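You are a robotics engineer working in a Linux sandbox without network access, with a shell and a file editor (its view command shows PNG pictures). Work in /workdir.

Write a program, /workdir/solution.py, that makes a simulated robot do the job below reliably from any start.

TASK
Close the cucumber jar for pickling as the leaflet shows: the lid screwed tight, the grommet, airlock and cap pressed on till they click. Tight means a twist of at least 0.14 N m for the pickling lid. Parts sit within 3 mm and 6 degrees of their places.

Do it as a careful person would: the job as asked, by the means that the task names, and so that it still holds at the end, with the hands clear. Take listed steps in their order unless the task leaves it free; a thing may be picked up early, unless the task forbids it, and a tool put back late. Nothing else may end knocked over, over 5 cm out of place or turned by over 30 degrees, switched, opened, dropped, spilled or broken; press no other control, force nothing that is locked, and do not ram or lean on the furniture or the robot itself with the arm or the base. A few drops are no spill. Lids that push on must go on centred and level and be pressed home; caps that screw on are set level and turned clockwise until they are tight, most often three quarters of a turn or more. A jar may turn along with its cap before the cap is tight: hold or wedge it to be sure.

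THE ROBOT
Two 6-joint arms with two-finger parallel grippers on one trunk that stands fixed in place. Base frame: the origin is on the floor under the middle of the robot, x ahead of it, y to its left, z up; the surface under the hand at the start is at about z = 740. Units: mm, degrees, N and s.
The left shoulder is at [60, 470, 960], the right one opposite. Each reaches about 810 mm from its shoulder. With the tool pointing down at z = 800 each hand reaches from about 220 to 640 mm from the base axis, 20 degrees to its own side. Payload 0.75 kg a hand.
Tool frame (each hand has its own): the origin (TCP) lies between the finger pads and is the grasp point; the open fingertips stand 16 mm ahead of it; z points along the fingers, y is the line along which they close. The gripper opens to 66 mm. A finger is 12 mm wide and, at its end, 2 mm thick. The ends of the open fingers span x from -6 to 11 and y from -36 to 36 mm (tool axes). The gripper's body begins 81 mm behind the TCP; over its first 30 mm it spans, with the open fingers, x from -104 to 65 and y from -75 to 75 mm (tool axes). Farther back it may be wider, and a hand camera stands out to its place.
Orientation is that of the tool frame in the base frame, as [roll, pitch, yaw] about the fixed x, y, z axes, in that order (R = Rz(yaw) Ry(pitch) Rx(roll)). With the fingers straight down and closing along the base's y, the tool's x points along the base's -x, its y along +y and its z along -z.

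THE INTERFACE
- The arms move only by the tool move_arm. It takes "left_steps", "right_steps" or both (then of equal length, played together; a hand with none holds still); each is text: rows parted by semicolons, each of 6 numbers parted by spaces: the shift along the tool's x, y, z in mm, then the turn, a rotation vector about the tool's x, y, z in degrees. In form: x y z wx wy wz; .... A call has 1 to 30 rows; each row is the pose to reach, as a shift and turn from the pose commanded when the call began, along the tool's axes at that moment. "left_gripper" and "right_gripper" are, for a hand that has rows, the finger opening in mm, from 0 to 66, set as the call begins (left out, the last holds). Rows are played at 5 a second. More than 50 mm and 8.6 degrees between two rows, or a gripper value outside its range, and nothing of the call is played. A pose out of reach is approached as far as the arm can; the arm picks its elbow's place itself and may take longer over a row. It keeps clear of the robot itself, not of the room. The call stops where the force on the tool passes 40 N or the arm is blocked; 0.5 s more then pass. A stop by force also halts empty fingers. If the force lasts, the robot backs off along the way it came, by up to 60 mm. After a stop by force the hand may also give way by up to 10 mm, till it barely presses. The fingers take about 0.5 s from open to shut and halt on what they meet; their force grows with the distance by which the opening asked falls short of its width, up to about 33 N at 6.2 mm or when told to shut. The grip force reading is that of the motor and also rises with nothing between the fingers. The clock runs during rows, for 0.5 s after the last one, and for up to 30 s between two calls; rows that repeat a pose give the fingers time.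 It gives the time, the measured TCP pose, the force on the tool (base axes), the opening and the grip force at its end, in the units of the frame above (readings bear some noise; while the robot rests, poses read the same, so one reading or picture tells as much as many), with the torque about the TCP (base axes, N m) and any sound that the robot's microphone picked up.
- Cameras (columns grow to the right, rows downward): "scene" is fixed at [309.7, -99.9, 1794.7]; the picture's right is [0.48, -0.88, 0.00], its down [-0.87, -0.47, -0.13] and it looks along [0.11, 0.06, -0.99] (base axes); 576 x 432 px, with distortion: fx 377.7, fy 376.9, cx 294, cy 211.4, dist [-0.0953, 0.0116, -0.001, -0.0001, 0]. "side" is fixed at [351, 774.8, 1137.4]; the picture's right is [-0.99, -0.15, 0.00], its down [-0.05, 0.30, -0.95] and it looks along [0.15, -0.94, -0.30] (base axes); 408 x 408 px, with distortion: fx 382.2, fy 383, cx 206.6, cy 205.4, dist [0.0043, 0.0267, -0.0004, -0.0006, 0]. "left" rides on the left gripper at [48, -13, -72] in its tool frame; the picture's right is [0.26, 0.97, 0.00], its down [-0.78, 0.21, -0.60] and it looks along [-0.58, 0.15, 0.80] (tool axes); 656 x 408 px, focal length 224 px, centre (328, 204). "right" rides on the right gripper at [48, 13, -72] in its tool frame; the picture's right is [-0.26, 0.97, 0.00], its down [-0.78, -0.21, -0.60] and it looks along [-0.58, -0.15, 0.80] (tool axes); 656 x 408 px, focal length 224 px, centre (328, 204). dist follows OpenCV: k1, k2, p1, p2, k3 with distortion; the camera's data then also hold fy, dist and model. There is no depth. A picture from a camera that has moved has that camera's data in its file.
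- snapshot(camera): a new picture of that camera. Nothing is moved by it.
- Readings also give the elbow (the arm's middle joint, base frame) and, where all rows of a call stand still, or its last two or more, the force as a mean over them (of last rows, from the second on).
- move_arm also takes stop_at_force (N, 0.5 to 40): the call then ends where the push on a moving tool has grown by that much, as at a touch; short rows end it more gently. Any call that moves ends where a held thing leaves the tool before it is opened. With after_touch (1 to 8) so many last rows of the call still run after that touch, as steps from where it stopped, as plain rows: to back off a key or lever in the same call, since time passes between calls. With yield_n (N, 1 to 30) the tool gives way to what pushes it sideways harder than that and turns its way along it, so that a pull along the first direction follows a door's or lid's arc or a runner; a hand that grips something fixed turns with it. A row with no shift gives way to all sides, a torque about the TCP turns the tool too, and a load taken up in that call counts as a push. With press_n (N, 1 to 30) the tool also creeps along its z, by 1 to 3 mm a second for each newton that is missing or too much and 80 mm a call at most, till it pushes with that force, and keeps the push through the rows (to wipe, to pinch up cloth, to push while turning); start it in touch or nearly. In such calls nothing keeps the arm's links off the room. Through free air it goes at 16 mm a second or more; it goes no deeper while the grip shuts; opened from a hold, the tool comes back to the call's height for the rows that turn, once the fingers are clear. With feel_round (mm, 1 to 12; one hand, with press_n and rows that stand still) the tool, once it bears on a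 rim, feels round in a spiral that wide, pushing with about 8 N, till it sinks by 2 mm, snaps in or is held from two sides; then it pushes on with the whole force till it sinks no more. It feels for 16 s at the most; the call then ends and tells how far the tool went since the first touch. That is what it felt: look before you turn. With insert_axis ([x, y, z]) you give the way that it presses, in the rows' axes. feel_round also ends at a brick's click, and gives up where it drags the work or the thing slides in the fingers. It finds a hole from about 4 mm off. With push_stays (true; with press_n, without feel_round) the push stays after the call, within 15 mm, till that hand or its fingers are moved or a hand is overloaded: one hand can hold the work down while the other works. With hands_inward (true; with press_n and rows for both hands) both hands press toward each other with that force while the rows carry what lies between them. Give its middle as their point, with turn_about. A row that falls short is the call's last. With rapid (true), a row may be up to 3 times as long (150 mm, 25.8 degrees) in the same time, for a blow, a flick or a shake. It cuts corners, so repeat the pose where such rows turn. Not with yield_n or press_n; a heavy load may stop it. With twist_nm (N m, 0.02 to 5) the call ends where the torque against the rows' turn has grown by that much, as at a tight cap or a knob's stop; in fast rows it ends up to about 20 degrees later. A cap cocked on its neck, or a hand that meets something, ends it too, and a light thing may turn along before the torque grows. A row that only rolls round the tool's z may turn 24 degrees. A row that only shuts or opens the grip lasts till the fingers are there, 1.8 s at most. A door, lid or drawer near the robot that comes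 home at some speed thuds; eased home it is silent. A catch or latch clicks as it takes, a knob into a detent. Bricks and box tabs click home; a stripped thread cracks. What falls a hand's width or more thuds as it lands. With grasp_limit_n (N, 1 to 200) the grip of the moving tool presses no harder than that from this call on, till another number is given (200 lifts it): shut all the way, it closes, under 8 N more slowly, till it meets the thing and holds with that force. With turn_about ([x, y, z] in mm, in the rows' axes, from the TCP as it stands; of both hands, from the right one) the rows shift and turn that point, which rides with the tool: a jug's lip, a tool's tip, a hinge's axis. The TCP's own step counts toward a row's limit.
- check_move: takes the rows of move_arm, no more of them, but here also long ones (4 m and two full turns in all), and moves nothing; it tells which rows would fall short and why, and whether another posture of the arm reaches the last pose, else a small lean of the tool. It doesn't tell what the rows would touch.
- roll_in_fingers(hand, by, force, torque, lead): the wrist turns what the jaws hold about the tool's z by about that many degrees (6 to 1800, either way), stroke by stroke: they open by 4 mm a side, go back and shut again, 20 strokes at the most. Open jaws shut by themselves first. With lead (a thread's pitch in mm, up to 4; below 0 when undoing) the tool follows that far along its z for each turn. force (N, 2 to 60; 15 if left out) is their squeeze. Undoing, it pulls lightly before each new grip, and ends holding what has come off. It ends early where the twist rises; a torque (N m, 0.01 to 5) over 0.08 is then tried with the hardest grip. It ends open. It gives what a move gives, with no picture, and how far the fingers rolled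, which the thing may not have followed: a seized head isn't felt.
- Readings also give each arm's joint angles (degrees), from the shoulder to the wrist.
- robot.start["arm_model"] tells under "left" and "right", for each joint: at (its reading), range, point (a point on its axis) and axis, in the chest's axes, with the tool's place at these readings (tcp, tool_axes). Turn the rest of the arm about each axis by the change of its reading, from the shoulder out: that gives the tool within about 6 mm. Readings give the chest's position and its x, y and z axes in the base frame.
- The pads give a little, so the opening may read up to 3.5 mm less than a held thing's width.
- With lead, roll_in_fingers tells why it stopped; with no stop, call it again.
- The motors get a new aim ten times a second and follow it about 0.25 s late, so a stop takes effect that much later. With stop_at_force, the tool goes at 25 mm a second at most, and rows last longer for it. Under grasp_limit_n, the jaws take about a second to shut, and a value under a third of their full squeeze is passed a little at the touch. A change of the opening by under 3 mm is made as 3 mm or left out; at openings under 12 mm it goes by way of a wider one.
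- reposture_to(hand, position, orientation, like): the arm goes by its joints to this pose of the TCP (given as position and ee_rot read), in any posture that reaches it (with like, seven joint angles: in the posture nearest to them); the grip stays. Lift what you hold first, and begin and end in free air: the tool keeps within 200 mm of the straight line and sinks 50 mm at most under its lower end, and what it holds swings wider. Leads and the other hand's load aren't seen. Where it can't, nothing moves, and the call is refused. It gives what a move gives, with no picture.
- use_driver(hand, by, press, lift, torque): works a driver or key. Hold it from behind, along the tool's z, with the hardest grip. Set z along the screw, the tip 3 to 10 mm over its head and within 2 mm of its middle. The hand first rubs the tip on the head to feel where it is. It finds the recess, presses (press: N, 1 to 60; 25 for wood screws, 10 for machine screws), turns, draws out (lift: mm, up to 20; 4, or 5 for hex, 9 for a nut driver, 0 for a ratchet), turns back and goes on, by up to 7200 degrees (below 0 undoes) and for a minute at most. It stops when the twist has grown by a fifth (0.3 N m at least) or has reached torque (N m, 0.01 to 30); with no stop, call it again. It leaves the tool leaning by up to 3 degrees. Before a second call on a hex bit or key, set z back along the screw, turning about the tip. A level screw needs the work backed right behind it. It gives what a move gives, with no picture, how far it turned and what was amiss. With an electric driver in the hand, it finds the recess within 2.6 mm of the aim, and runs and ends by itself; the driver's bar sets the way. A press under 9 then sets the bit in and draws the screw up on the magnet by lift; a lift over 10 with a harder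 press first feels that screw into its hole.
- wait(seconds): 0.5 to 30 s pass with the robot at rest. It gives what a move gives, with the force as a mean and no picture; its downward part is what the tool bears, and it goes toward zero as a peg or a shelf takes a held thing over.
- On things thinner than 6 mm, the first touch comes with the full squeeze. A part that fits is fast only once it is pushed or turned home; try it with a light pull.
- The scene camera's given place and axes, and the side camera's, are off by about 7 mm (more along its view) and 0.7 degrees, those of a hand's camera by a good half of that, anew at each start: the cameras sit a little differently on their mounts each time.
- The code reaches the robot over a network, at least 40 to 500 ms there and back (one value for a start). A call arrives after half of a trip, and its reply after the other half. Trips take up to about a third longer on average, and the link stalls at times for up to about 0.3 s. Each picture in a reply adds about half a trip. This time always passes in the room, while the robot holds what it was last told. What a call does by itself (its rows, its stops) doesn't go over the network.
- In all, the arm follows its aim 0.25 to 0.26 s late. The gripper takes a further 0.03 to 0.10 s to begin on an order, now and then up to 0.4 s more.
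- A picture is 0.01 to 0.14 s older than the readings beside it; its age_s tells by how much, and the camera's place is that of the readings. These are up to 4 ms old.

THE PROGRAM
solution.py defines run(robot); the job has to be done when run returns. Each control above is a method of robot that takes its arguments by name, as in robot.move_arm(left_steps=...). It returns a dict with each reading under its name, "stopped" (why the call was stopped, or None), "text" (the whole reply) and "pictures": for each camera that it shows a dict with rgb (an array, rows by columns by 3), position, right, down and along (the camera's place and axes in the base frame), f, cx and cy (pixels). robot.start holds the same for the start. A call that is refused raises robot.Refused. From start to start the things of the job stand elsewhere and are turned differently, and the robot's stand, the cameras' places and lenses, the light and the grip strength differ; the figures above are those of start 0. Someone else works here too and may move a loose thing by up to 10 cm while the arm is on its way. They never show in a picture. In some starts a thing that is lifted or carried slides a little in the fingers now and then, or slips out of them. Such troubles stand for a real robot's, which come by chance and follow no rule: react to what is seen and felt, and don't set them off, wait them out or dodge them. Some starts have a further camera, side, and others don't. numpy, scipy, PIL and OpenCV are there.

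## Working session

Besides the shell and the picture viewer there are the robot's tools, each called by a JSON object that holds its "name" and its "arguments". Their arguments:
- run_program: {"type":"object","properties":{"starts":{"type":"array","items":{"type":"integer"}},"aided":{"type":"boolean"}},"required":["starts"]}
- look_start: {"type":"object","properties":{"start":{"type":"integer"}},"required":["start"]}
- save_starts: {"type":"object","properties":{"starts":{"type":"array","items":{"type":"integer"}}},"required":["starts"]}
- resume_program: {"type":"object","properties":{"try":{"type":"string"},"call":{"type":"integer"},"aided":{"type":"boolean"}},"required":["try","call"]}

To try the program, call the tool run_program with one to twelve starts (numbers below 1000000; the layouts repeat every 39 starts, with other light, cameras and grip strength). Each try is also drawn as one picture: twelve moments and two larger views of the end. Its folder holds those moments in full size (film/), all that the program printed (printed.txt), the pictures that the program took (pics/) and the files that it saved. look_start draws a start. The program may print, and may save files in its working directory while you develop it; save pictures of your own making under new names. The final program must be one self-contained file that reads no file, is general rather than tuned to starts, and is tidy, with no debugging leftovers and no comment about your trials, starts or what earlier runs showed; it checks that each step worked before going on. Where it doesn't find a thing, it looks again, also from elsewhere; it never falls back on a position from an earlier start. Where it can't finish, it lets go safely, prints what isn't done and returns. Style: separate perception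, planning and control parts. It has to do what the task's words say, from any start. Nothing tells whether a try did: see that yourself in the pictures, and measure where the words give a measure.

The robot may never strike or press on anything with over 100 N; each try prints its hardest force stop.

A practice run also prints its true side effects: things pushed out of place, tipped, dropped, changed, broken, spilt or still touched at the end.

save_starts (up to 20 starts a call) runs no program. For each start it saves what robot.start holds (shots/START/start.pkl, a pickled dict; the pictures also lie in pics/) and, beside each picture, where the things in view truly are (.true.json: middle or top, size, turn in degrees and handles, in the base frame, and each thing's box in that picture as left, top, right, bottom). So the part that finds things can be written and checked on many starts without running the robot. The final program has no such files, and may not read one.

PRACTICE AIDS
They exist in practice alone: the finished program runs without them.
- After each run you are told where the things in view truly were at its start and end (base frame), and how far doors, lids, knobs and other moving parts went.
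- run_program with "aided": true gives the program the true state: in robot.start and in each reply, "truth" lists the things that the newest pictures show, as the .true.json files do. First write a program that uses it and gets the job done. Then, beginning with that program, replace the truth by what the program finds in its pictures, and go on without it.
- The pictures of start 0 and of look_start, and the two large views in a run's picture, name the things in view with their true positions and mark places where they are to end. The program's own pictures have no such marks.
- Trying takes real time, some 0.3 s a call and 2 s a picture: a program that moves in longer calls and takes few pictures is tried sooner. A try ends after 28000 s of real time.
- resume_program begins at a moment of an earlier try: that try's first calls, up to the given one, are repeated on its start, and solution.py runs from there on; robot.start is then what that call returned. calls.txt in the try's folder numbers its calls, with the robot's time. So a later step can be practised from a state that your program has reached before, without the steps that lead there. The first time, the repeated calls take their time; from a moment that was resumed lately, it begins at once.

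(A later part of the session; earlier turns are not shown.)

```bash
cd /workdir; mkdir -p dev v; cat > dev/summ.py <<'E'
import json,pickle,numpy as np
for i in range(39):
    s=pickle.load(open(f'shots/{i}/start.pkl','rb'))
    t=json.load(open(f'shots/{i}/pics/000_scene.true.json'))['things']
    print(i, list(s['pictures']), s['pictures']['scene']['position'], s['pictures']['scene']['f'],s['pictures']['scene']['rgb'].shape, s['pictures']['left']['f'], s['pictures'].get('side',{}).get('position'), s['left_position'], s['right_position'], s['chest position'])
    print('    ',' | '.join(f"{x['name'].split()[-1]} {[int(c) for c in x['centre']]} {[int(c) for c in x['size']]}"+(f" y{x['yaw']:.0f} t{x['tilt']}" if x['name'] in('airlock','airlock block') or x['tilt'] else '') for x in t))
E
python3 dev/summ.py
```

```text
0 ['scene', 'right', 'left', 'side'] [ 309.7  -99.9 1794.7] 377.7 (432, 576, 3) 223.9 [ 351.   774.8 1137.4] [273.2, 95.8, 1061.3] [316.7, -156.2, 1034.5] [0.1, 0.0, 960.0]
     jar [415, -274, 822] [94, 94, 165] | press [490, 63, 759] [72, 72, 39] | weight [455, 194, 757] [68, 65, 34] | float [346, -361, 761] [23, 23, 42] | lid [605, 208, 758] [93, 93, 36] | grommet [382, 87, 748] [26, 26, 17] | airlock [564, -119, 757] [34, 34, 92] y45 t90 | cap [358, -95, 746] [40, 40, 12] | block [550, -250, 754] [70, 60, 28] y-90 t0
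1 ['scene', 'right', 'left', 'side'] [ 177.6 -189.6 1747.9] 413.1 (432, 576, 3) 223.9 [ 186.3 -855.9 1245.6] [287.5, 21.8, 1065.0] [367.8, -347.1, 1101.8] [-0.0, -0.1, 960.0]
     jar [407, -173, 822] [94, 94, 165] | press [351, -27, 759] [72, 72, 39] | weight [545, -138, 757] [68, 65, 34] | float [523, -283, 761] [23, 23, 42] | lid [447, 136, 758] [93, 93, 36] | grommet [372, -266, 748] [26, 26, 17] | airlock [337, -359, 757] [34, 34, 92] y-144 t90 | cap [304, -151, 746] [40, 40, 12] | block [450, -300, 754] [70, 60, 28] y-90 t0
2 ['scene', 'right', 'left', 'side'] [ 240.3  -58.5 1748.2] 435.1 (432, 576, 3) 223.9 [  45.9 -812.4 1119.3] [272.0, 98.9, 1059.8] [327.0, -132.8, 1008.5] [0.1, 0.1, 959.9]
     jar [510, -69, 822] [94, 94, 165] | press [268, -89, 759] [72, 72, 39] | weight [370, 138, 757] [68, 65, 34] | float [490, -235, 761] [23, 23, 42] | lid [493, 73, 758] [93, 93, 36] | grommet [583, -159, 748] [26, 26, 17] | airlock [408, -94, 757] [34, 34, 92] y4 t90 | cap [570, -347, 746] [40, 40, 12] | block [450, -350, 754] [70, 60, 28] y-90 t0 | leaflet [744, -72, 873] [420, 193, 265]
3 ['scene', 'right', 'left', 'side'] [ 452.9  150.7 1857.3] 424.1 (432, 576, 3) 223.9 [  -14.  -1126.   1327.5] [348.4, 231.0, 1054.9] [276.1, -83.4, 1060.4] [-0.1, -0.0, 960.1]
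     jar [441, 18, 822] [94, 94, 165] | press [330, 205, 759] [72, 72, 39] | weight [328, 408, 757] [68, 65, 34] | float [285, -128, 761] [23, 23, 42] | lid [518, 230, 758] [93, 93, 36] | grommet [469, -382, 748] [26, 26, 17] | airlock [489, -270, 757] [34, 34, 92] y-84 t90 | cap [328, -26, 746] [40, 40, 12] | block [450, -150, 754] [70, 60, 28] y-90 t0 | leaflet [718, 133, 873] [420, 193, 265]
4 ['scene', 'right', 'left', 'side'] [   6.5  -63.5 1834.7] 485.6 (432, 576, 3) 223.9 [   94.2 -1357.7  1208.7] [337.2, 103.7, 1007.7] [327.8, -130.3, 1033.0] [-0.1, -0.0, 960.0]
     jar [353, -89, 822] [94, 94, 165] | press [291, 83, 759] [72, 72, 39] | weight [284, 249, 757] [68, 65, 34] | float [231, -469, 761] [23, 23, 42] | lid [524, 144, 758] [93, 93, 36] | grommet [258, -308, 748] [26, 26, 17] | airlock [376, -269, 757] [34, 34, 92] y-51 t90 | cap [429, -498, 746] [40, 40, 12] | block [450, -350, 754] [70, 60, 28] y-90 t0 | leaflet [712, -251, 873] [420, 193, 265]
5 ['scene', 'right', 'left', 'side'] [ 137.9 -269.2 2113.3] 539.5 (432, 576, 3) 223.9 [-274.6  467.4 1173.8] [339.6, 97.4, 1007.3] [369.3, -193.9, 1008.5] [0.0, 0.0, 960.2]
     jar [336, -29, 822] [94, 94, 165] | press [465, -36, 759] [72, 72, 39] | weight [266, 161, 757] [68, 65, 34] | float [234, -265, 761] [23, 23, 42] | lid [450, 125, 758] [93, 93, 36] | grommet [296, -394, 748] [26, 26, 17] | airlock [514, -333, 757] [34, 34, 92] y47 t90 | cap [392, -392, 746] [40, 40, 12] | block [400, -250, 754] [70, 60, 28] y-90 t0 | leaflet [647, -28, 873] [420, 193, 265]
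6 ['scene', 'right', 'left', 'side'] [ -90.  -262.4 2075.7] 539.5 (432, 576, 3) 223.9 [-207.2  521.3 1114.8] [333.6, 117.0, 1007.1] [263.3, -120.1, 1082.3] [-0.0, -0.2, 960.0]
     jar [423, -154, 822] [94, 94, 165] | press [280, 58, 759] [72, 72, 39] | weight [410, 199, 757] [68, 65, 34] | float [556, -112, 761] [23, 23, 42] | lid [414, 39, 758] [93, 93, 36] | grommet [438, -386, 748] [26, 26, 17] | airlock [282, -47, 757] [34, 34, 92] y126 t90 | cap [333, -468, 746] [40, 40, 12] | block [450, -300, 754] [70, 60, 28] y-90 t0
7 ['scene', 'right', 'left', 'side'] [ 102.2    8.9 1778.1] 472.7 (432, 576, 3) 223.9 [  164.  -1576.2  1303.7] [311.9, 168.1, 1057.6] [345.7, -67.2, 1006.6] [-0.1, -0.1, 960.0]
     jar [496, -53, 822] [94, 94, 165] | press [263, 69, 759] [72, 72, 39] | weight [309, 284, 757] [68, 65, 34] | float [303, -240, 761] [23, 23, 42] | lid [475, 134, 758] [93, 93, 36] | grommet [244, -230, 748] [26, 26, 17] | airlock [363, -47, 757] [34, 34, 92] y-117 t90 | cap [564, -324, 746] [40, 40, 12] | block [450, -200, 754] [70, 60, 28] y-90 t0 | leaflet [723, 114, 873] [420, 193, 265]
8 ['scene', 'right', 'left', 'side'] [  24.2 -176.2 1771. ] 469.6 (432, 576, 3) 223.9 [ 576.7 -900.2 1249. ] [350.7, 33.7, 1005.7] [369.9, -283.8, 1044.6] [-0.0, -0.0, 959.8]
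     jar [360, -204, 822] [94, 94, 165] | press [304, -3, 759] [72, 72, 39] | weight [466, -27, 757] [68, 65, 34] | float [242, -221, 761] [23, 23, 42] | lid [444, 150, 758] [93, 93, 36] | grommet [220, -278, 748] [26, 26, 17] | airlock [248, -141, 757] [34, 34, 92] y-169 t90 | cap [357, -438, 746] [40, 40, 12] | block [400, -350, 754] [70, 60, 28] y-90 t0 | leaflet [679, -50, 873] [420, 193, 265]
9 ['scene', 'right', 'left', 'side'] [ 183.9 -157.4 1770.6] 485.3 (432, 576, 3) 223.9 [ 216.3 1023.3 1432.2] [269.8, 106.3, 1069.3] [362.1, -208.2, 1008.9] [-0.0, 0.1, 960.0]
     jar [337, -137, 822] [94, 94, 165] | press [362, 14, 759] [72, 72, 39] | weight [294, 165, 757] [68, 65, 34] | float [515, -36, 761] [23, 23, 42] | lid [443, 184, 758] [93, 93, 36] | grommet [462, -65, 748] [26, 26, 17] | airlock [486, -164, 757] [34, 34, 92] y76 t90 | cap [292, -326, 746] [40, 40, 12] | block [450, -250, 754] [70, 60, 28] y-90 t0 | leaflet [715, -76, 873] [420, 193, 265]
10 ['scene', 'right', 'left', 'side'] [ 240.5  199.4 1787.8] 539.5 (432, 576, 3) 223.9 [ 317.  -729.8 1266.8] [368.4, 197.6, 1037.8] [329.1, -127.7, 1008.2] [0.0, 0.1, 960.0]
     jar [572, -77, 822] [94, 94, 165] | press [552, 41, 759] [72, 72, 39] | weight [349, 41, 757] [68, 65, 34] | float [385, -59, 761] [23, 23, 42] | lid [501, 311, 758] [93, 93, 36] | grommet [473, -85, 748] [26, 26, 17] | airlock [390, -144, 757] [34, 34, 92] y-56 t90 | cap [620, -212, 746] [40, 40, 12] | block [500, -200, 754] [70, 60, 28] y-90 t0
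11 ['scene', 'right', 'left', 'side'] [ 237.1   92.2 1796.8] 409.3 (432, 576, 3) 223.9 [  77.2 -771.7 1087.8] [318.7, 271.8, 1109.0] [345.6, -67.6, 1007.0] [0.0, -0.0, 960.1]
     jar [402, 122, 822] [94, 94, 165] | press [452, 319, 759] [72, 72, 39] | weight [583, 283, 757] [68, 65, 34] | float [491, -35, 761] [23, 23, 42] | lid [612, 140, 758] [93, 93, 36] | grommet [426, -301, 748] [26, 26, 17] | airlock [336, -2, 757] [34, 34, 92] y35 t90 | cap [575, -125, 746] [40, 40, 12] | block [500, -200, 754] [70, 60, 28] y-90 t0
12 ['scene', 'right', 'left', 'side'] [ 624.8   -3.9 1784.5] 459.2 (432, 576, 3) 223.9 [  91.1 1013.1 1390.8] [274.7, 92.4, 1076.0] [312.9, -165.0, 1079.1] [0.2, 0.0, 959.9]
     jar [386, -48, 822] [94, 94, 165] | press [421, 75, 759] [72, 72, 39] | weight [561, 170, 757] [68, 65, 34] | float [257, -129, 761] [23, 23, 42] | lid [481, -200, 758] [93, 93, 36] | grommet [577, -172, 748] [26, 26, 17] | airlock [335, -178, 757] [34, 34, 92] y136 t90 | cap [525, -395, 746] [40, 40, 12] | block [450, -300, 754] [70, 60, 28] y-90 t0
13 ['scene', 'right', 'left', 'side'] [  95.6  -36.1 1703.3] 459.7 (432, 576, 3) 223.9 [-128.1  488.5 1102.1] [347.0, 63.9, 1006.8] [377.0, -238.2, 1042.4] [0.1, 0.2, 959.9]
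     jar [534, -187, 822] [94, 94, 165] | press [324, 0, 759] [72, 72, 39] | weight [399, 137, 757] [68, 65, 34] | float [297, -234, 761] [23, 23, 42] | lid [493, -17, 758] [93, 93, 36] | grommet [306, -357, 748] [26, 26, 17] | airlock [384, -105, 757] [34, 34, 92] y101 t90 | cap [467, -391, 746] [40, 40, 12] | block [450, -300, 754] [70, 60, 28] y-90 t0 | leaflet [728, -166, 873] [420, 193, 265]
14 ['scene', 'right', 'left', 'side'] [ 502.2   11.2 1785.7] 454.5 (432, 576, 3) 223.9 [  -31.9 -1064.9  1300.7] [309.0, 174.2, 1063.1] [272.1, -96.2, 1059.5] [0.0, -0.0, 960.2]
     jar [338, 18, 822] [94, 94, 165] | press [257, 306, 759] [72, 72, 39] | weight [538, 87, 757] [68, 65, 34] | float [464, -90, 761] [23, 23, 42] | lid [386, 167, 758] [93, 93, 36] | grommet [522, -199, 748] [26, 26, 17] | airlock [372, -121, 757] [34, 34, 92] y-173 t90 | cap [247, -285, 746] [40, 40, 12] | block [450, -200, 754] [70, 60, 28] y-90 t0
15 ['scene', 'right', 'left', 'side'] [ 206.3   99.  1847.4] 423.8 (432, 576, 3) 223.9 [ -22.9 1152.1 1305.3] [308.0, 175.4, 1055.0] [375.6, -181.3, 1007.9] [-0.1, -0.1, 959.9]
     jar [346, -51, 822] [94, 94, 165] | press [511, 351, 759] [72, 72, 39] | weight [371, 366, 757] [68, 65, 34] | float [473, -62, 761] [23, 23, 42] | lid [563, 122, 758] [93, 93, 36] | grommet [369, 76, 748] [26, 26, 17] | airlock [562, -361, 757] [34, 34, 92] y-12 t90 | cap [357, -378, 746] [40, 40, 12] | block [500, -150, 754] [70, 60, 28] y-90 t0 | leaflet [744, 8, 873] [420, 193, 265]
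16 ['scene', 'right', 'left', 'side'] [  83.   -98.3 1768.9] 412.3 (432, 576, 3) 223.9 [-245.9  433.  1265.9] [341.5, 90.4, 1007.4] [431.3, -275.2, 1009.0] [-0.1, -0.1, 960.2]
     jar [238, -20, 822] [94, 94, 165] | press [307, -182, 759] [72, 72, 39] | weight [377, 169, 757] [68, 65, 34] | float [513, -253, 761] [23, 23, 42] | lid [494, -98, 758] [93, 93, 36] | grommet [203, -198, 748] [26, 26, 17] | airlock [340, -434, 757] [34, 34, 92] y-130 t90 | cap [366, -334, 746] [40, 40, 12] | block [400, -250, 754] [70, 60, 28] y-90 t0 | leaflet [696, -96, 873] [420, 193, 265]
17 ['scene', 'right', 'left', 'side'] [ 168.6   -2.2 1742.8] 421.2 (432, 576, 3) 223.9 [   3.5 -871.6 1141.7] [345.3, 75.5, 1037.9] [351.3, -274.6, 1036.3] [0.1, -0.0, 959.9]
     jar [360, -140, 822] [94, 94, 165] | press [322, -275, 759] [72, 72, 39] | weight [385, 85, 757] [68, 65, 34] | float [544, -178, 761] [23, 23, 42] | lid [505, -75, 758] [93, 93, 36] | grommet [574, -412, 748] [26, 26, 17] | airlock [476, -267, 757] [34, 34, 92] y-118 t90 | cap [291, -386, 746] [40, 40, 12] | block [450, -350, 754] [70, 60, 28] y-90 t0 | leaflet [723, -202, 873] [420, 193, 265]
18 ['scene', 'right', 'left', 'side'] [ 475.5  -37.  1838.2] 511.7 (432, 576, 3) 223.9 [ -53.8 -865.3 1296.9] [285.7, 42.8, 1044.6] [372.0, -328.3, 1085.2] [0.0, -0.1, 959.9]
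     jar [335, -132, 822] [94, 94, 165] | press [335, 269, 759] [72, 72, 39] | weight [292, 129, 757] [68, 65, 34] | float [298, -251, 761] [23, 23, 42] | lid [406, 112, 758] [93, 93, 36] | grommet [300, 36, 748] [26, 26, 17] | airlock [425, -392, 757] [34, 34, 92] y-123 t90 | cap [418, -481, 746] [40, 40, 12] | block [400, -250, 754] [70, 60, 28] y-90 t0 | leaflet [621, -46, 873] [420, 193, 265]
19 ['scene', 'right', 'left', 'side'] [ 727.4  133.8 2074. ] 539.5 (432, 576, 3) 223.9 [-198.   495.8 1275.3] [276.1, 87.2, 1072.1] [298.8, -189.9, 1130.2] [-0.0, -0.0, 959.9]
     jar [487, -190, 822] [94, 94, 165] | press [293, 35, 759] [72, 72, 39] | weight [409, 195, 757] [68, 65, 34] | float [340, -486, 761] [23, 23, 42] | lid [429, 17, 758] [93, 93, 36] | grommet [333, -195, 748] [26, 26, 17] | airlock [285, -109, 757] [34, 34, 92] y-136 t90 | cap [365, -402, 746] [40, 40, 12] | block [450, -350, 754] [70, 60, 28] y-90 t0
20 ['scene', 'right', 'left', 'side'] [ 426.4 -248.6 1725. ] 424.1 (432, 576, 3) 223.9 [-224.8  412.3 1254.1] [265.6, 116.3, 1068.8] [311.5, -167.9, 1054.2] [0.2, 0.1, 959.9]
     jar [449, -92, 822] [94, 94, 165] | press [329, 14, 759] [72, 72, 39] | weight [342, 157, 757] [68, 65, 34] | float [369, -307, 761] [23, 23, 42] | lid [471, 42, 758] [93, 93, 36] | grommet [261, -311, 748] [26, 26, 17] | airlock [334, -177, 757] [34, 34, 92] y-173 t90 | cap [501, -282, 746] [40, 40, 12] | block [450, -200, 754] [70, 60, 28] y-90 t0 | leaflet [685, -103, 873] [420, 193, 265]
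21 ['scene', 'right', 'left', 'side'] [ 146.6   26.  2105.8] 539.5 (432, 576, 3) 223.9 [  21.9  710.6 1235.6] [297.2, 193.7, 1131.5] [342.9, -77.8, 1006.8] [0.1, -0.0, 959.8]
     jar [541, 197, 822] [94, 94, 165] | press [359, 27, 759] [72, 72, 39] | weight [486, 343, 757] [68, 65, 34] | float [640, 42, 761] [23, 23, 42] | lid [510, 40, 758] [93, 93, 36] | grommet [397, -92, 748] [26, 26, 17] | airlock [417, -260, 757] [34, 34, 92] y145 t90 | cap [313, -179, 746] [40, 40, 12] | block [500, -150, 754] [70, 60, 28] y-90 t0
22 ['scene', 'right', 'left', 'side'] [ 596.2   91.4 1789.4] 418.5 (432, 576, 3) 223.9 [ 104.9 -746.5 1278.8] [341.9, 87.4, 1007.6] [299.1, -189.3, 1126.8] [0.1, -0.1, 960.1]
     jar [354, -207, 822] [94, 94, 165] | press [344, 181, 759] [72, 72, 39] | weight [355, 339, 757] [68, 65, 34] | float [592, -202, 761] [23, 23, 42] | lid [483, -15, 758] [93, 93, 36] | grommet [503, -337, 748] [26, 26, 17] | airlock [433, -110, 757] [34, 34, 92] y-76 t90 | cap [580, 12, 746] [40, 40, 12] | block [500, -200, 754] [70, 60, 28] y-90 t0 | leaflet [741, 54, 873] [420, 193, 265]
23 ['scene', 'right', 'left', 'side'] [  46.5  112.6 1740.6] 435.3 (432, 576, 3) 223.9 [  49.7  781.6 1186.6] [295.9, 195.5, 1109.3] [281.1, -64.0, 1059.4] [0.1, -0.1, 959.8]
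     jar [300, -27, 822] [94, 94, 165] | press [222, 166, 759] [72, 72, 39] | weight [326, 304, 757] [68, 65, 34] | float [260, -209, 761] [23, 23, 42] | lid [392, 118, 758] [93, 93, 36] | grommet [301, -242, 748] [26, 26, 17] | airlock [433, -77, 757] [34, 34, 92] y-102 t90 | cap [239, -286, 746] [40, 40, 12] | block [400, -200, 754] [70, 60, 28] y-90 t0 | leaflet [658, -55, 873] [420, 193, 265]
24 ['scene', 'right', 'left', 'side'] [ 419.3   32.3 1856.6] 488.8 (432, 576, 3) 223.9 [  33.1 -864.9 1209.9] [279.2, 75.6, 1059.5] [315.3, -160.7, 1085.5] [0.1, -0.0, 960.2]
     jar [297, -120, 822] [94, 94, 165] | press [257, 149, 759] [72, 72, 39] | weight [304, 347, 757] [68, 65, 34] | float [492, -81, 761] [23, 23, 42] | lid [450, 66, 758] [93, 93, 36] | grommet [274, 39, 748] [26, 26, 17] | airlock [401, -416, 757] [34, 34, 92] y47 t90 | cap [484, -231, 746] [40, 40, 12] | block [400, -250, 754] [70, 60, 28] y-90 t0 | leaflet [676, -101, 873] [420, 193, 265]
25 ['scene', 'right', 'left', 'side'] [ 435.4 -112.4 1813.5] 364.4 (432, 576, 3) 223.9 [ 113.   717.3 1283.7] [326.1, 136.6, 1008.1] [373.9, -184.8, 1008.2] [-0.2, -0.1, 960.0]
     jar [512, 60, 822] [94, 94, 165] | press [384, 204, 759] [72, 72, 39] | weight [384, 22, 757] [68, 65, 34] | float [484, -139, 761] [23, 23, 42] | lid [551, 290, 758] [93, 93, 36] | grommet [541, -46, 748] [26, 26, 17] | airlock [597, -336, 757] [34, 34, 92] y-75 t90 | cap [451, -312, 746] [40, 40, 12] | block [550, -200, 754] [70, 60, 28] y-90 t0
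26 ['scene', 'right', 'left', 'side'] [  -8.9 -235.8 1853.8] 395.5 (432, 576, 3) 223.9 [ 143.6  857.4 1112.6] [358.0, 343.9, 1030.6] [405.9, -574.6, 997.7] [0.1, -0.2, 960.1]
     jar [338, 306, 822] [94, 94, 165] | press [373, 134, 759] [72, 72, 39] | weight [497, 345, 757] [68, 65, 34] | float [562, -247, 761] [23, 23, 42] | lid [518, 134, 758] [93, 93, 36] | grommet [526, -103, 748] [26, 26, 17] | airlock [471, -35, 757] [34, 34, 92] y111 t90 | cap [356, -91, 746] [40, 40, 12] | roof [525, -900, 778] [164, 142, 76]
27 ['scene', 'right', 'left', 'side'] [ 424.3  150.4 1773.3] 532.9 (432, 576, 3) 223.9 [  -69.8 -1098.4  1431.8] [331.3, 124.3, 1008.1] [360.9, -210.4, 1042.9] [-0.1, 0.1, 960.0]
     jar [356, -168, 822] [94, 94, 165] | press [351, -29, 759] [72, 72, 39] | weight [406, 199, 757] [68, 65, 34] | float [462, -73, 761] [23, 23, 42] | lid [557, 70, 758] [93, 93, 36] | grommet [516, -49, 748] [26, 26, 17] | airlock [527, -319, 757] [34, 34, 92] y-10 t91 | cap [397, -400, 746] [40, 40, 12] | block [560, -195, 754] [70, 60, 28] y-99 t0
28 ['scene', 'right', 'left', 'side'] [ 144.1  106.2 1798.7] 436.2 (432, 576, 3) 223.9 [ -11.   828.5 1250.4] [388.1, 296.3, 1031.8] [350.7, -20.8, 1005.4] [-0.0, 0.1, 959.8]
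     jar [319, 117, 822] [94, 94, 165] | press [524, 238, 759] [72, 72, 39] | weight [226, -82, 757] [68, 65, 34] | float [462, -257, 761] [23, 23, 42] | lid [360, 358, 758] [93, 93, 36] | grommet [317, -206, 748] [26, 26, 17] | airlock [455, 89, 757] [34, 34, 92] y-178 t90 | cap [330, -90, 746] [40, 40, 12] | block [400, -200, 754] [70, 60, 28] y-90 t0 | leaflet [652, -46, 873] [420, 193, 265]
29 ['scene', 'right', 'left', 'side'] [  95.7  -55.1 2117.4] 539.5 (432, 576, 3) 223.9 [ 266.3 -830.  1176.7] [278.2, 81.7, 1085.7] [356.5, -217.6, 1043.9] [0.2, -0.0, 960.0]
     jar [459, -72, 822] [94, 94, 165] | press [481, 51, 759] [72, 72, 39] | weight [585, -101, 757] [68, 65, 34] | float [437, -171, 761] [23, 23, 42] | lid [574, 270, 758] [93, 93, 36] | grommet [579, -326, 748] [26, 26, 17] | airlock [567, -185, 757] [34, 34, 92] y-105 t90 | cap [416, -251, 746] [40, 40, 12] | block [550, -250, 754] [70, 60, 28] y-90 t0
30 ['scene', 'right', 'left', 'side'] [ -79.9 -398.6 2105.3] 515.7 (432, 576, 3) 223.9 [ 172.7 -960.9 1285.7] [284.3, 54.9, 1052.2] [331.9, -254.4, 1063.9] [-0.0, -0.1, 960.2]
     jar [277, -153, 822] [94, 94, 165] | press [487, -29, 759] [72, 72, 39] | weight [339, 162, 757] [68, 65, 34] | float [398, -376, 761] [23, 23, 42] | lid [465, 95, 758] [93, 93, 36] | grommet [530, -302, 748] [26, 26, 17] | airlock [225, -351, 757] [34, 34, 92] y43 t90 | cap [455, -458, 746] [40, 40, 12] | block [400, -250, 754] [70, 60, 28] y-90 t0
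31 ['scene', 'right', 'left', 'side'] [ 103.9  -38.4 1743.7] 501.1 (432, 576, 3) 223.9 [  68.6 -840.1 1233.1] [351.9, 24.9, 1006.3] [328.8, -258.7, 1092.7] [0.1, -0.0, 959.9]
     jar [320, -103, 822] [94, 94, 165] | press [259, 59, 759] [72, 72, 39] | weight [366, 143, 757] [68, 65, 34] | float [338, -373, 761] [23, 23, 42] | lid [453, -93, 758] [93, 93, 36] | grommet [389, -2, 748] [26, 26, 17] | airlock [251, -276, 757] [34, 34, 92] y-39 t90 | cap [486, -213, 746] [40, 40, 12] | leaflet [629, -52, 873] [420, 193, 265] | block [400, -250, 754] [70, 60, 28] y-90 t0
32 ['scene', 'right', 'left', 'side'] [ -14.3  106.  1849.2] 444.6 (432, 576, 3) 223.9 [  46.   852.5 1223.7] [336.3, 109.4, 1007.3] [396.7, -225.0, 1008.6] [0.1, -0.1, 959.9]
     jar [471, -49, 822] [94, 94, 165] | press [331, 69, 759] [72, 72, 39] | weight [344, -60, 757] [68, 65, 34] | float [304, -386, 761] [23, 23, 42] | lid [315, 357, 758] [93, 93, 36] | grommet [456, -361, 748] [26, 26, 17] | airlock [482, -453, 757] [34, 34, 92] y-40 t90 | cap [336, -257, 746] [40, 40, 12] | block [450, -200, 754] [70, 60, 28] y-90 t0 | leaflet [704, -119, 873] [420, 193, 265]
33 ['scene', 'right', 'left', 'side'] [-1.1880e+02  1.1000e+00  2.1115e+03] 539.5 (432, 576, 3) 223.9 [-286.9  478.1 1305.2] [346.0, 71.9, 1006.3] [302.8, -183.4, 1100.1] [-0.1, -0.0, 959.9]
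     jar [369, -119, 822] [94, 94, 165] | press [240, -35, 759] [72, 72, 39] | weight [298, 236, 757] [68, 65, 34] | float [497, -157, 761] [23, 23, 42] | lid [421, 130, 758] [93, 93, 36] | grommet [508, -105, 748] [26, 26, 17] | airlock [295, -418, 757] [34, 34, 92] y94 t90 | cap [400, -252, 746] [40, 40, 12] | block [400, -350, 754] [70, 60, 28] y-90 t0
34 ['scene', 'right', 'left', 'side'] [ 147.4 -166.7 1815.7] 422.0 (432, 576, 3) 223.9 [  18.  -915.4 1251.8] [281.0, 68.5, 1081.9] [403.3, -309.4, 1079.4] [-0.1, 0.2, 960.1]
     jar [402, -154, 822] [94, 94, 165] | press [550, -86, 759] [72, 72, 39] | weight [533, 149, 757] [68, 65, 34] | float [270, -314, 761] [23, 23, 42] | lid [398, 68, 758] [93, 93, 36] | grommet [273, -186, 748] [26, 26, 17] | airlock [266, -421, 757] [34, 34, 92] y-50 t90 | cap [405, -445, 746] [40, 40, 12] | block [450, -300, 754] [70, 60, 28] y-90 t0
35 ['scene', 'right', 'left', 'side'] [ 293.1  297.4 1787.3] 420.0 (432, 576, 3) 223.9 [ -29.6 1495.1 1402.7] [342.5, 86.0, 1007.2] [313.3, -163.9, 1094.0] [-0.0, -0.2, 960.0]
     jar [471, -116, 822] [94, 94, 165] | press [422, 215, 759] [72, 72, 39] | weight [296, 240, 757] [68, 65, 34] | float [374, -354, 761] [23, 23, 42] | lid [506, 42, 758] [93, 93, 36] | grommet [323, -89, 748] [26, 26, 17] | airlock [386, -267, 757] [34, 34, 92] y144 t90 | cap [614, -39, 746] [40, 40, 12] | block [500, -250, 754] [70, 60, 28] y-90 t0
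36 ['scene', 'right', 'left', 'side'] [ 284.3 -300.6 1850.2] 437.5 (432, 576, 3) 223.9 [  64.  -923.2 1237.3] [274.5, 94.3, 1083.4] [335.1, -250.4, 1060.1] [-0.1, -0.1, 959.9]
     jar [390, -86, 822] [94, 94, 165] | press [514, -165, 759] [72, 72, 39] | weight [381, 227, 757] [68, 65, 34] | float [686, -261, 761] [23, 23, 42] | lid [474, 65, 758] [93, 93, 36] | grommet [601, -507, 748] [26, 26, 17] | airlock [376, -430, 757] [34, 34, 92] y-106 t90 | cap [456, -355, 746] [40, 40, 12] | block [550, -300, 754] [70, 60, 28] y-90 t0
37 ['scene', 'right', 'left', 'side'] [ 649.1   35.3 1748.8] 468.1 (432, 576, 3) 223.9 [ 231.3  672.1 1252. ] [275.5, 90.4, 1073.8] [319.7, -150.4, 1008.6] [0.1, -0.2, 960.1]
     jar [501, -141, 822] [94, 94, 165] | press [414, -21, 759] [72, 72, 39] | weight [416, 104, 757] [68, 65, 34] | float [394, -175, 761] [23, 23, 42] | lid [590, 125, 758] [93, 93, 36] | grommet [360, -359, 748] [26, 26, 17] | airlock [379, -117, 757] [34, 34, 92] y-84 t90 | cap [611, -5, 746] [40, 40, 12] | block [550, -250, 754] [70, 60, 28] y-90 t0
38 ['scene', 'right', 'left', 'side'] [ 146.3 -309.7 1841.5] 390.8 (432, 576, 3) 223.9 [-267.1  573.  1158. ] [280.2, 72.4, 1048.5] [315.6, -159.6, 1035.8] [0.1, 0.0, 960.1]
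     jar [418, -185, 822] [94, 94, 165] | press [247, 5, 759] [72, 72, 39] | weight [251, 226, 757] [68, 65, 34] | float [263, -489, 761] [23, 23, 42] | lid [375, 61, 758] [93, 93, 36] | grommet [382, -408, 748] [26, 26, 17] | airlock [279, -123, 757] [34, 34, 92] y-160 t90 | cap [371, -536, 746] [40, 40, 12] | block [400, -300, 754] [70, 60, 28] y-90 t0 | leaflet [602, -60, 873] [420, 193, 265]
```

```bash
cd /workdir; python3 -c "
from PIL import Image
for k in range(0,2):
    W=Image.new('RGB',(576*3,432*3))
    for j in range(9):
        W.paste(Image.open(f'shots/{k*9+j}/pics/000_scene.png'),(576*(j%3),432*(j//3)))
    W.save(f'v/scenes{k}.png')
W=Image.new('RGB',(408*4,408*3))
for j in range(12):
    W.paste(Image.open(f'shots/{j}/pics/000_side.png'),(408*(j%4),408*(j//4)))
W.save('v/sides.png')
"
```

```text
(no output)
```

View /workdir/v/scenes0.png

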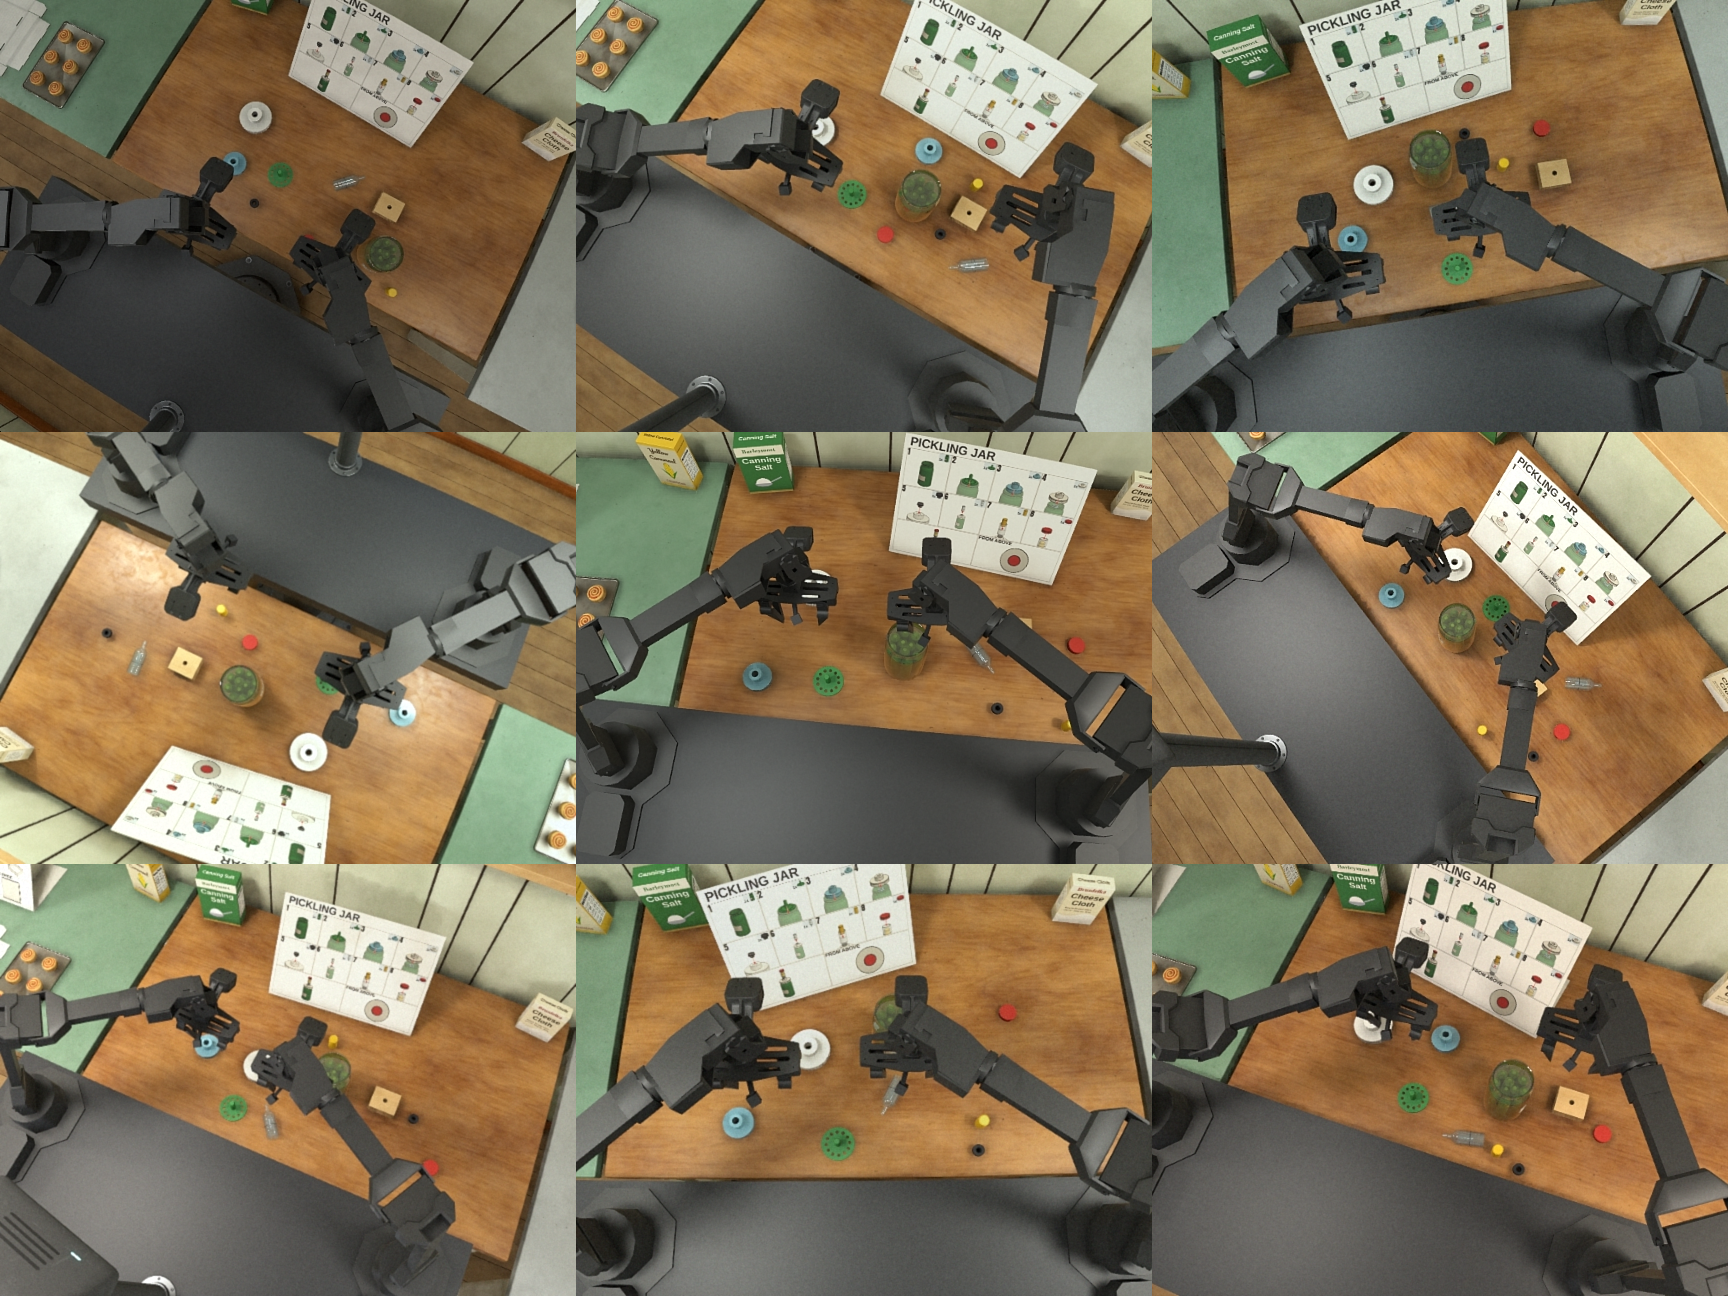

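View /workdir/v/sides.png

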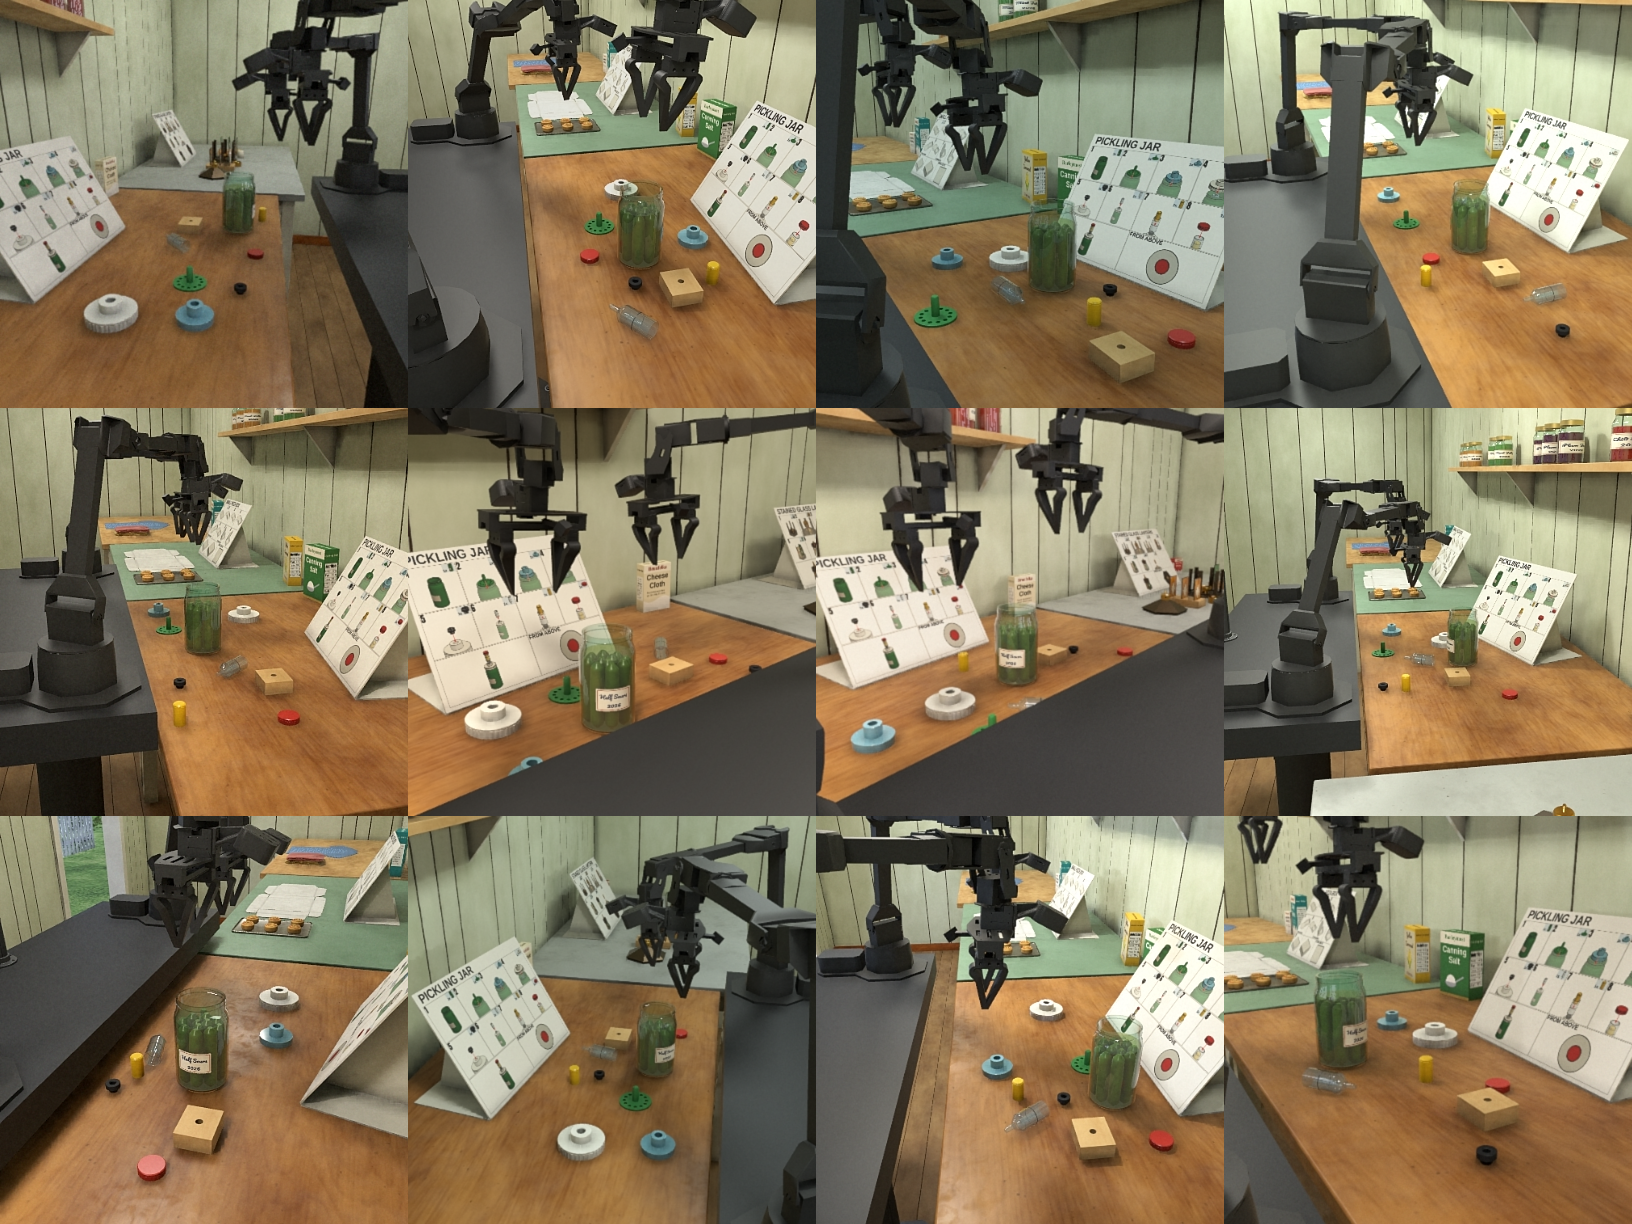

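```bash
cd /workdir; cat > dev/base0.py <<'E'
import numpy as np, pickle, time, os
from scipy.spatial.transform import Rotation as Rot
np.set_printoptions(precision=2, suppress=True, linewidth=160)
def rpy(a): return Rot.from_euler('xyz', a, degrees=True).as_matrix()
def rv(v): return Rot.from_rotvec(v, degrees=True).as_matrix()
def lg(R): return Rot.from_matrix(R).as_rotvec(degrees=True)
def tool(az, tilt=0.0):
    """camera side (tool x) toward azimuth az, fingers leaning toward az by tilt"""
    return rv([0,0,az]) @ rv([0,-tilt,0]) @ np.diag([1.,-1,-1])
class Arm:
    def __init__(s, robot, side):
        s.r=robot; s.side=side; s.last=robot.start
        s.p,s.R=s.meas()
    def meas(s):
        return np.array(s.last[s.side+'_position']), rpy(s.last[s.side+'_ee_rot'])
    def go(s,p,R,grip=None,step=30,hold=1,**kw):
        p=np.array(p,float)
        d=s.R.T@(p-s.p); w=lg(s.R.T@R)
        n=max(1,int(np.ceil(max(np.linalg.norm(d)/step,np.linalg.norm(w)/8))))
        if n+hold>30:
            s.go(s.p+(p-s.p)/2,s.R@rv(w/2),grip,step,0,**kw); return s.go(p,R,grip,step,hold,**kw)
        rows=[np.r_[d,w]*min(1,(i+1)/n) for i in range(n+hold)]
        a={s.side+'_steps':';'.join(' '.join('%.3f'%x for x in r) for r in rows)}
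        if grip is not None: a[s.side+'_gripper']=grip
        s.last=s.r.move_arm(**a,**kw); s.p,s.R=p,R
        mp,mR=s.meas()
        print(s.side,'t',s.last['time_s'],'to',p,'err',mp-p,lg(mR@R.T),'F',s.last[s.side+'_ft_force'],'q',s.last[s.side+'_joint angles'],s.last['stopped'],list(s.last['pictures']))
        return s.last
E
cat dev/base0.py > solution.py; cat >> solution.py <<'E'
def run(robot):
    print(os.getcwd(), os.listdir('.'), [m for m in dir(robot) if not m.startswith('_')])
    print(robot.start['truth'])
    L=Arm(robot,'left'); Rr=Arm(robot,'right')
    t=time.time()
    r=L.go([300,200,1060],tool(180)); print(r['text']); print(r.keys(), time.time()-t)
    r=robot.check_move(left_steps='0 0 0 0 0 170; 500 0 0 0 0 170'); print(r)
    L.go([350,200,1060],tool(270))
    L.go([400,150,1040],tool(330))
    L.go([600,0,1010],tool(-5,70)); r=robot.snapshot(camera='left'); print(r['text'], r.keys())
    L.go([680,60,1000],tool(-5,75)); robot.snapshot(camera='left')
    L.go([660,-60,1000],tool(-20,80)); robot.snapshot(camera='left')
    robot.snapshot(camera='side')
E
```

```text
(no output)
```

{"name": "run_program", "arguments": {"starts": [0], "aided": true}}

```text
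start 0: the program ran to its end; ended at 13 s after 11 calls; force stops 0; side effects: none; picture: runs/003_start0/film.png
truly, at the start (base frame, mm): cucumber jar middle [415.0, -274.0, 822.0], turned -85.0 degrees; pickle press middle [490.0, 63.0, 759.0], turned -114.0 degrees; pickling weight middle [455.0, 194.0, 757.0], turned -97.0 degrees; airlock float middle [346.0, -361.0, 761.0], turned 143.0 degrees; pickling lid middle [605.0, 208.0, 758.0], turned 75.0 degrees; grommet middle [382.0, 87.0, 748.0], turned -148.0 degrees; airlock middle [564.0, -119.0, 757.0], turned 45.0 degrees; airlock cap middle [358.0, -95.0, 746.0], turned -89.0 degrees; airlock block middle [550.0, -250.0, 754.0], turned -90.0 degrees
truly, at the end (base frame, mm): cucumber jar middle [415.0, -274.0, 822.0], turned -85.0 degrees; pickle press middle [490.0, 63.0, 759.0], turned -114.0 degrees; pickling weight middle [455.0, 194.0, 757.0], turned -97.0 degrees; airlock float middle [346.0, -361.0, 761.0], turned 143.0 degrees; pickling lid middle [605.0, 208.0, 758.0], turned 75.0 degrees; grommet middle [382.0, 87.0, 748.0], turned -148.0 degrees; airlock middle [564.0, -119.0, 757.0], turned 45.0 degrees; airlock cap middle [358.0, -95.0, 746.0], turned -89.0 degrees; airlock block middle [550.0, -250.0, 754.0], turned -90.0 degrees
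es', 'left_elbow', 'right_position', 'right_ee_rot', 'right_ft_force', 'right_torque', 'right_grip_width', 'right_grip_force', 'right_joint angles', 'right_elbow', "left joints allow a turn about the tool's z of", 'chest position', 'chest axes', 'truth', 'pictures']) 0.8901059627532959
{'stopped': None, 'text': 'every row is in reach', 'every row is in reach': '', 'truth': [{'name': 'cucumber jar', 'centre': [415.0, -274.0, 822.0], 'size': [94.0, 94.0, 165.0], 'yaw': -85.0, 'tilt': 0, 'foot_top_z': [740.0, 905.0]}, {'name': 'pickle press', 'centre': [490.0, 63.0, 759.0], 'size': [72.0, 72.0, 39.0], 'yaw': -114.0, 'tilt': 0, 'foot_top_z': [740.0, 779.0]}, {'name': 'pickling weight', 'centre': [455.0, 194.0, 757.0], 'size': [68.0, 65.0, 34.0], 'yaw': -97.0, 'tilt': 0, 'foot_top_z': [740.0, 774.0]}, {'name': 'airlock float', 'centre': [346.0, -361.0, 761.0], 'size': [23.0, 23.0, 42.0], 'yaw': 143.0, 'tilt': 0, 'foot_top_z': [740.0, 782.0]}, {'name': 'pickling lid', 'centre': [605.0, 208.0, 758.0], 'size': [93.0, 93.0, 36.0], 'yaw': 75.0, 'tilt': 0, 'foot_top_z': [740.0, 776.0]}, {'name': 'grommet', 'centre': [382.0, 87.0, 748.0], 'size': [26.0, 26.0, 17.0], 'yaw': -148.0, 'tilt': 0, 'foot_top_z': [740.0, 757.0]}, {'name': 'airlock', 'centre': [564.0, -119.0, 757.0], 'size': [34.0, 34.0, 92.0], 'yaw': 45.0, 'tilt': 90, 'foot_top_z': [737.0, 777.0]}, {'name': 'airlock cap', 'centre': [358.0, -95.0, 746.0], 'size': [40.0, 40.0, 12.0], 'yaw': -89.0, 'tilt': 0, 'foot_top_z': [740.0, 752.0]}, {'name': 'airlock block', 'centre': [550.0, -250.0, 754.0], 'size': [70.0, 60.0, 28.0], 'yaw': -90.0, 'tilt': 0, 'foot_top_z': [740.0, 768.0]}], 'pictures': {}}
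left t 5.1 to [ 350.  200. 1060.] err [-3.7 -0.7  0. ] [-0.3  0.2 -0.4] F [-2.0, 2.9, -1.5] q [43.2, 6.6, 0.0, 81.7, 0.4, 91.6, 132.8] None []
left t 7.0 to [ 400.  150. 1040.] err [-17.   16.    6.2] [ -0.38   0.18 -18.1 ] F [-3.0, 2.8, -2.5] q [43.1, 16.7, 0.0, 70.3, 0.4, 92.9, 175.0] None []
left t 7.9 to [ 600.    0. 1010.] err [-210.4  159.7   35.7] [ 30.66  61.88 -37.93] F [-1.7, 0.5, 0.1] q [43.1, 17.1, 0.0, 69.9, 0.4, 90.7, 175.0] None []
taken dict_keys(['stopped', 'text', 'taken', 'truth', 'pictures'])
left t 9.8 to [ 680.   60. 1000.] err [-226.8  129.7  -22.7] [ 30.17  61.41 -37.69] F [-0.2, 0.2, 1.5] q [34.6, 20.2, 0.0, 78.6, 2.1, 73.4, 166.6] None []
left t 12.0 to [ 660.  -60. 1000.] err [-294.9  173.1  -25.5] [ 30.56  62.68 -36.92] F [3.1, -3.7, 0.6] q [42.9, 16.0, 0.0, 87.1, 16.9, 67.5, 166.5] None []
```

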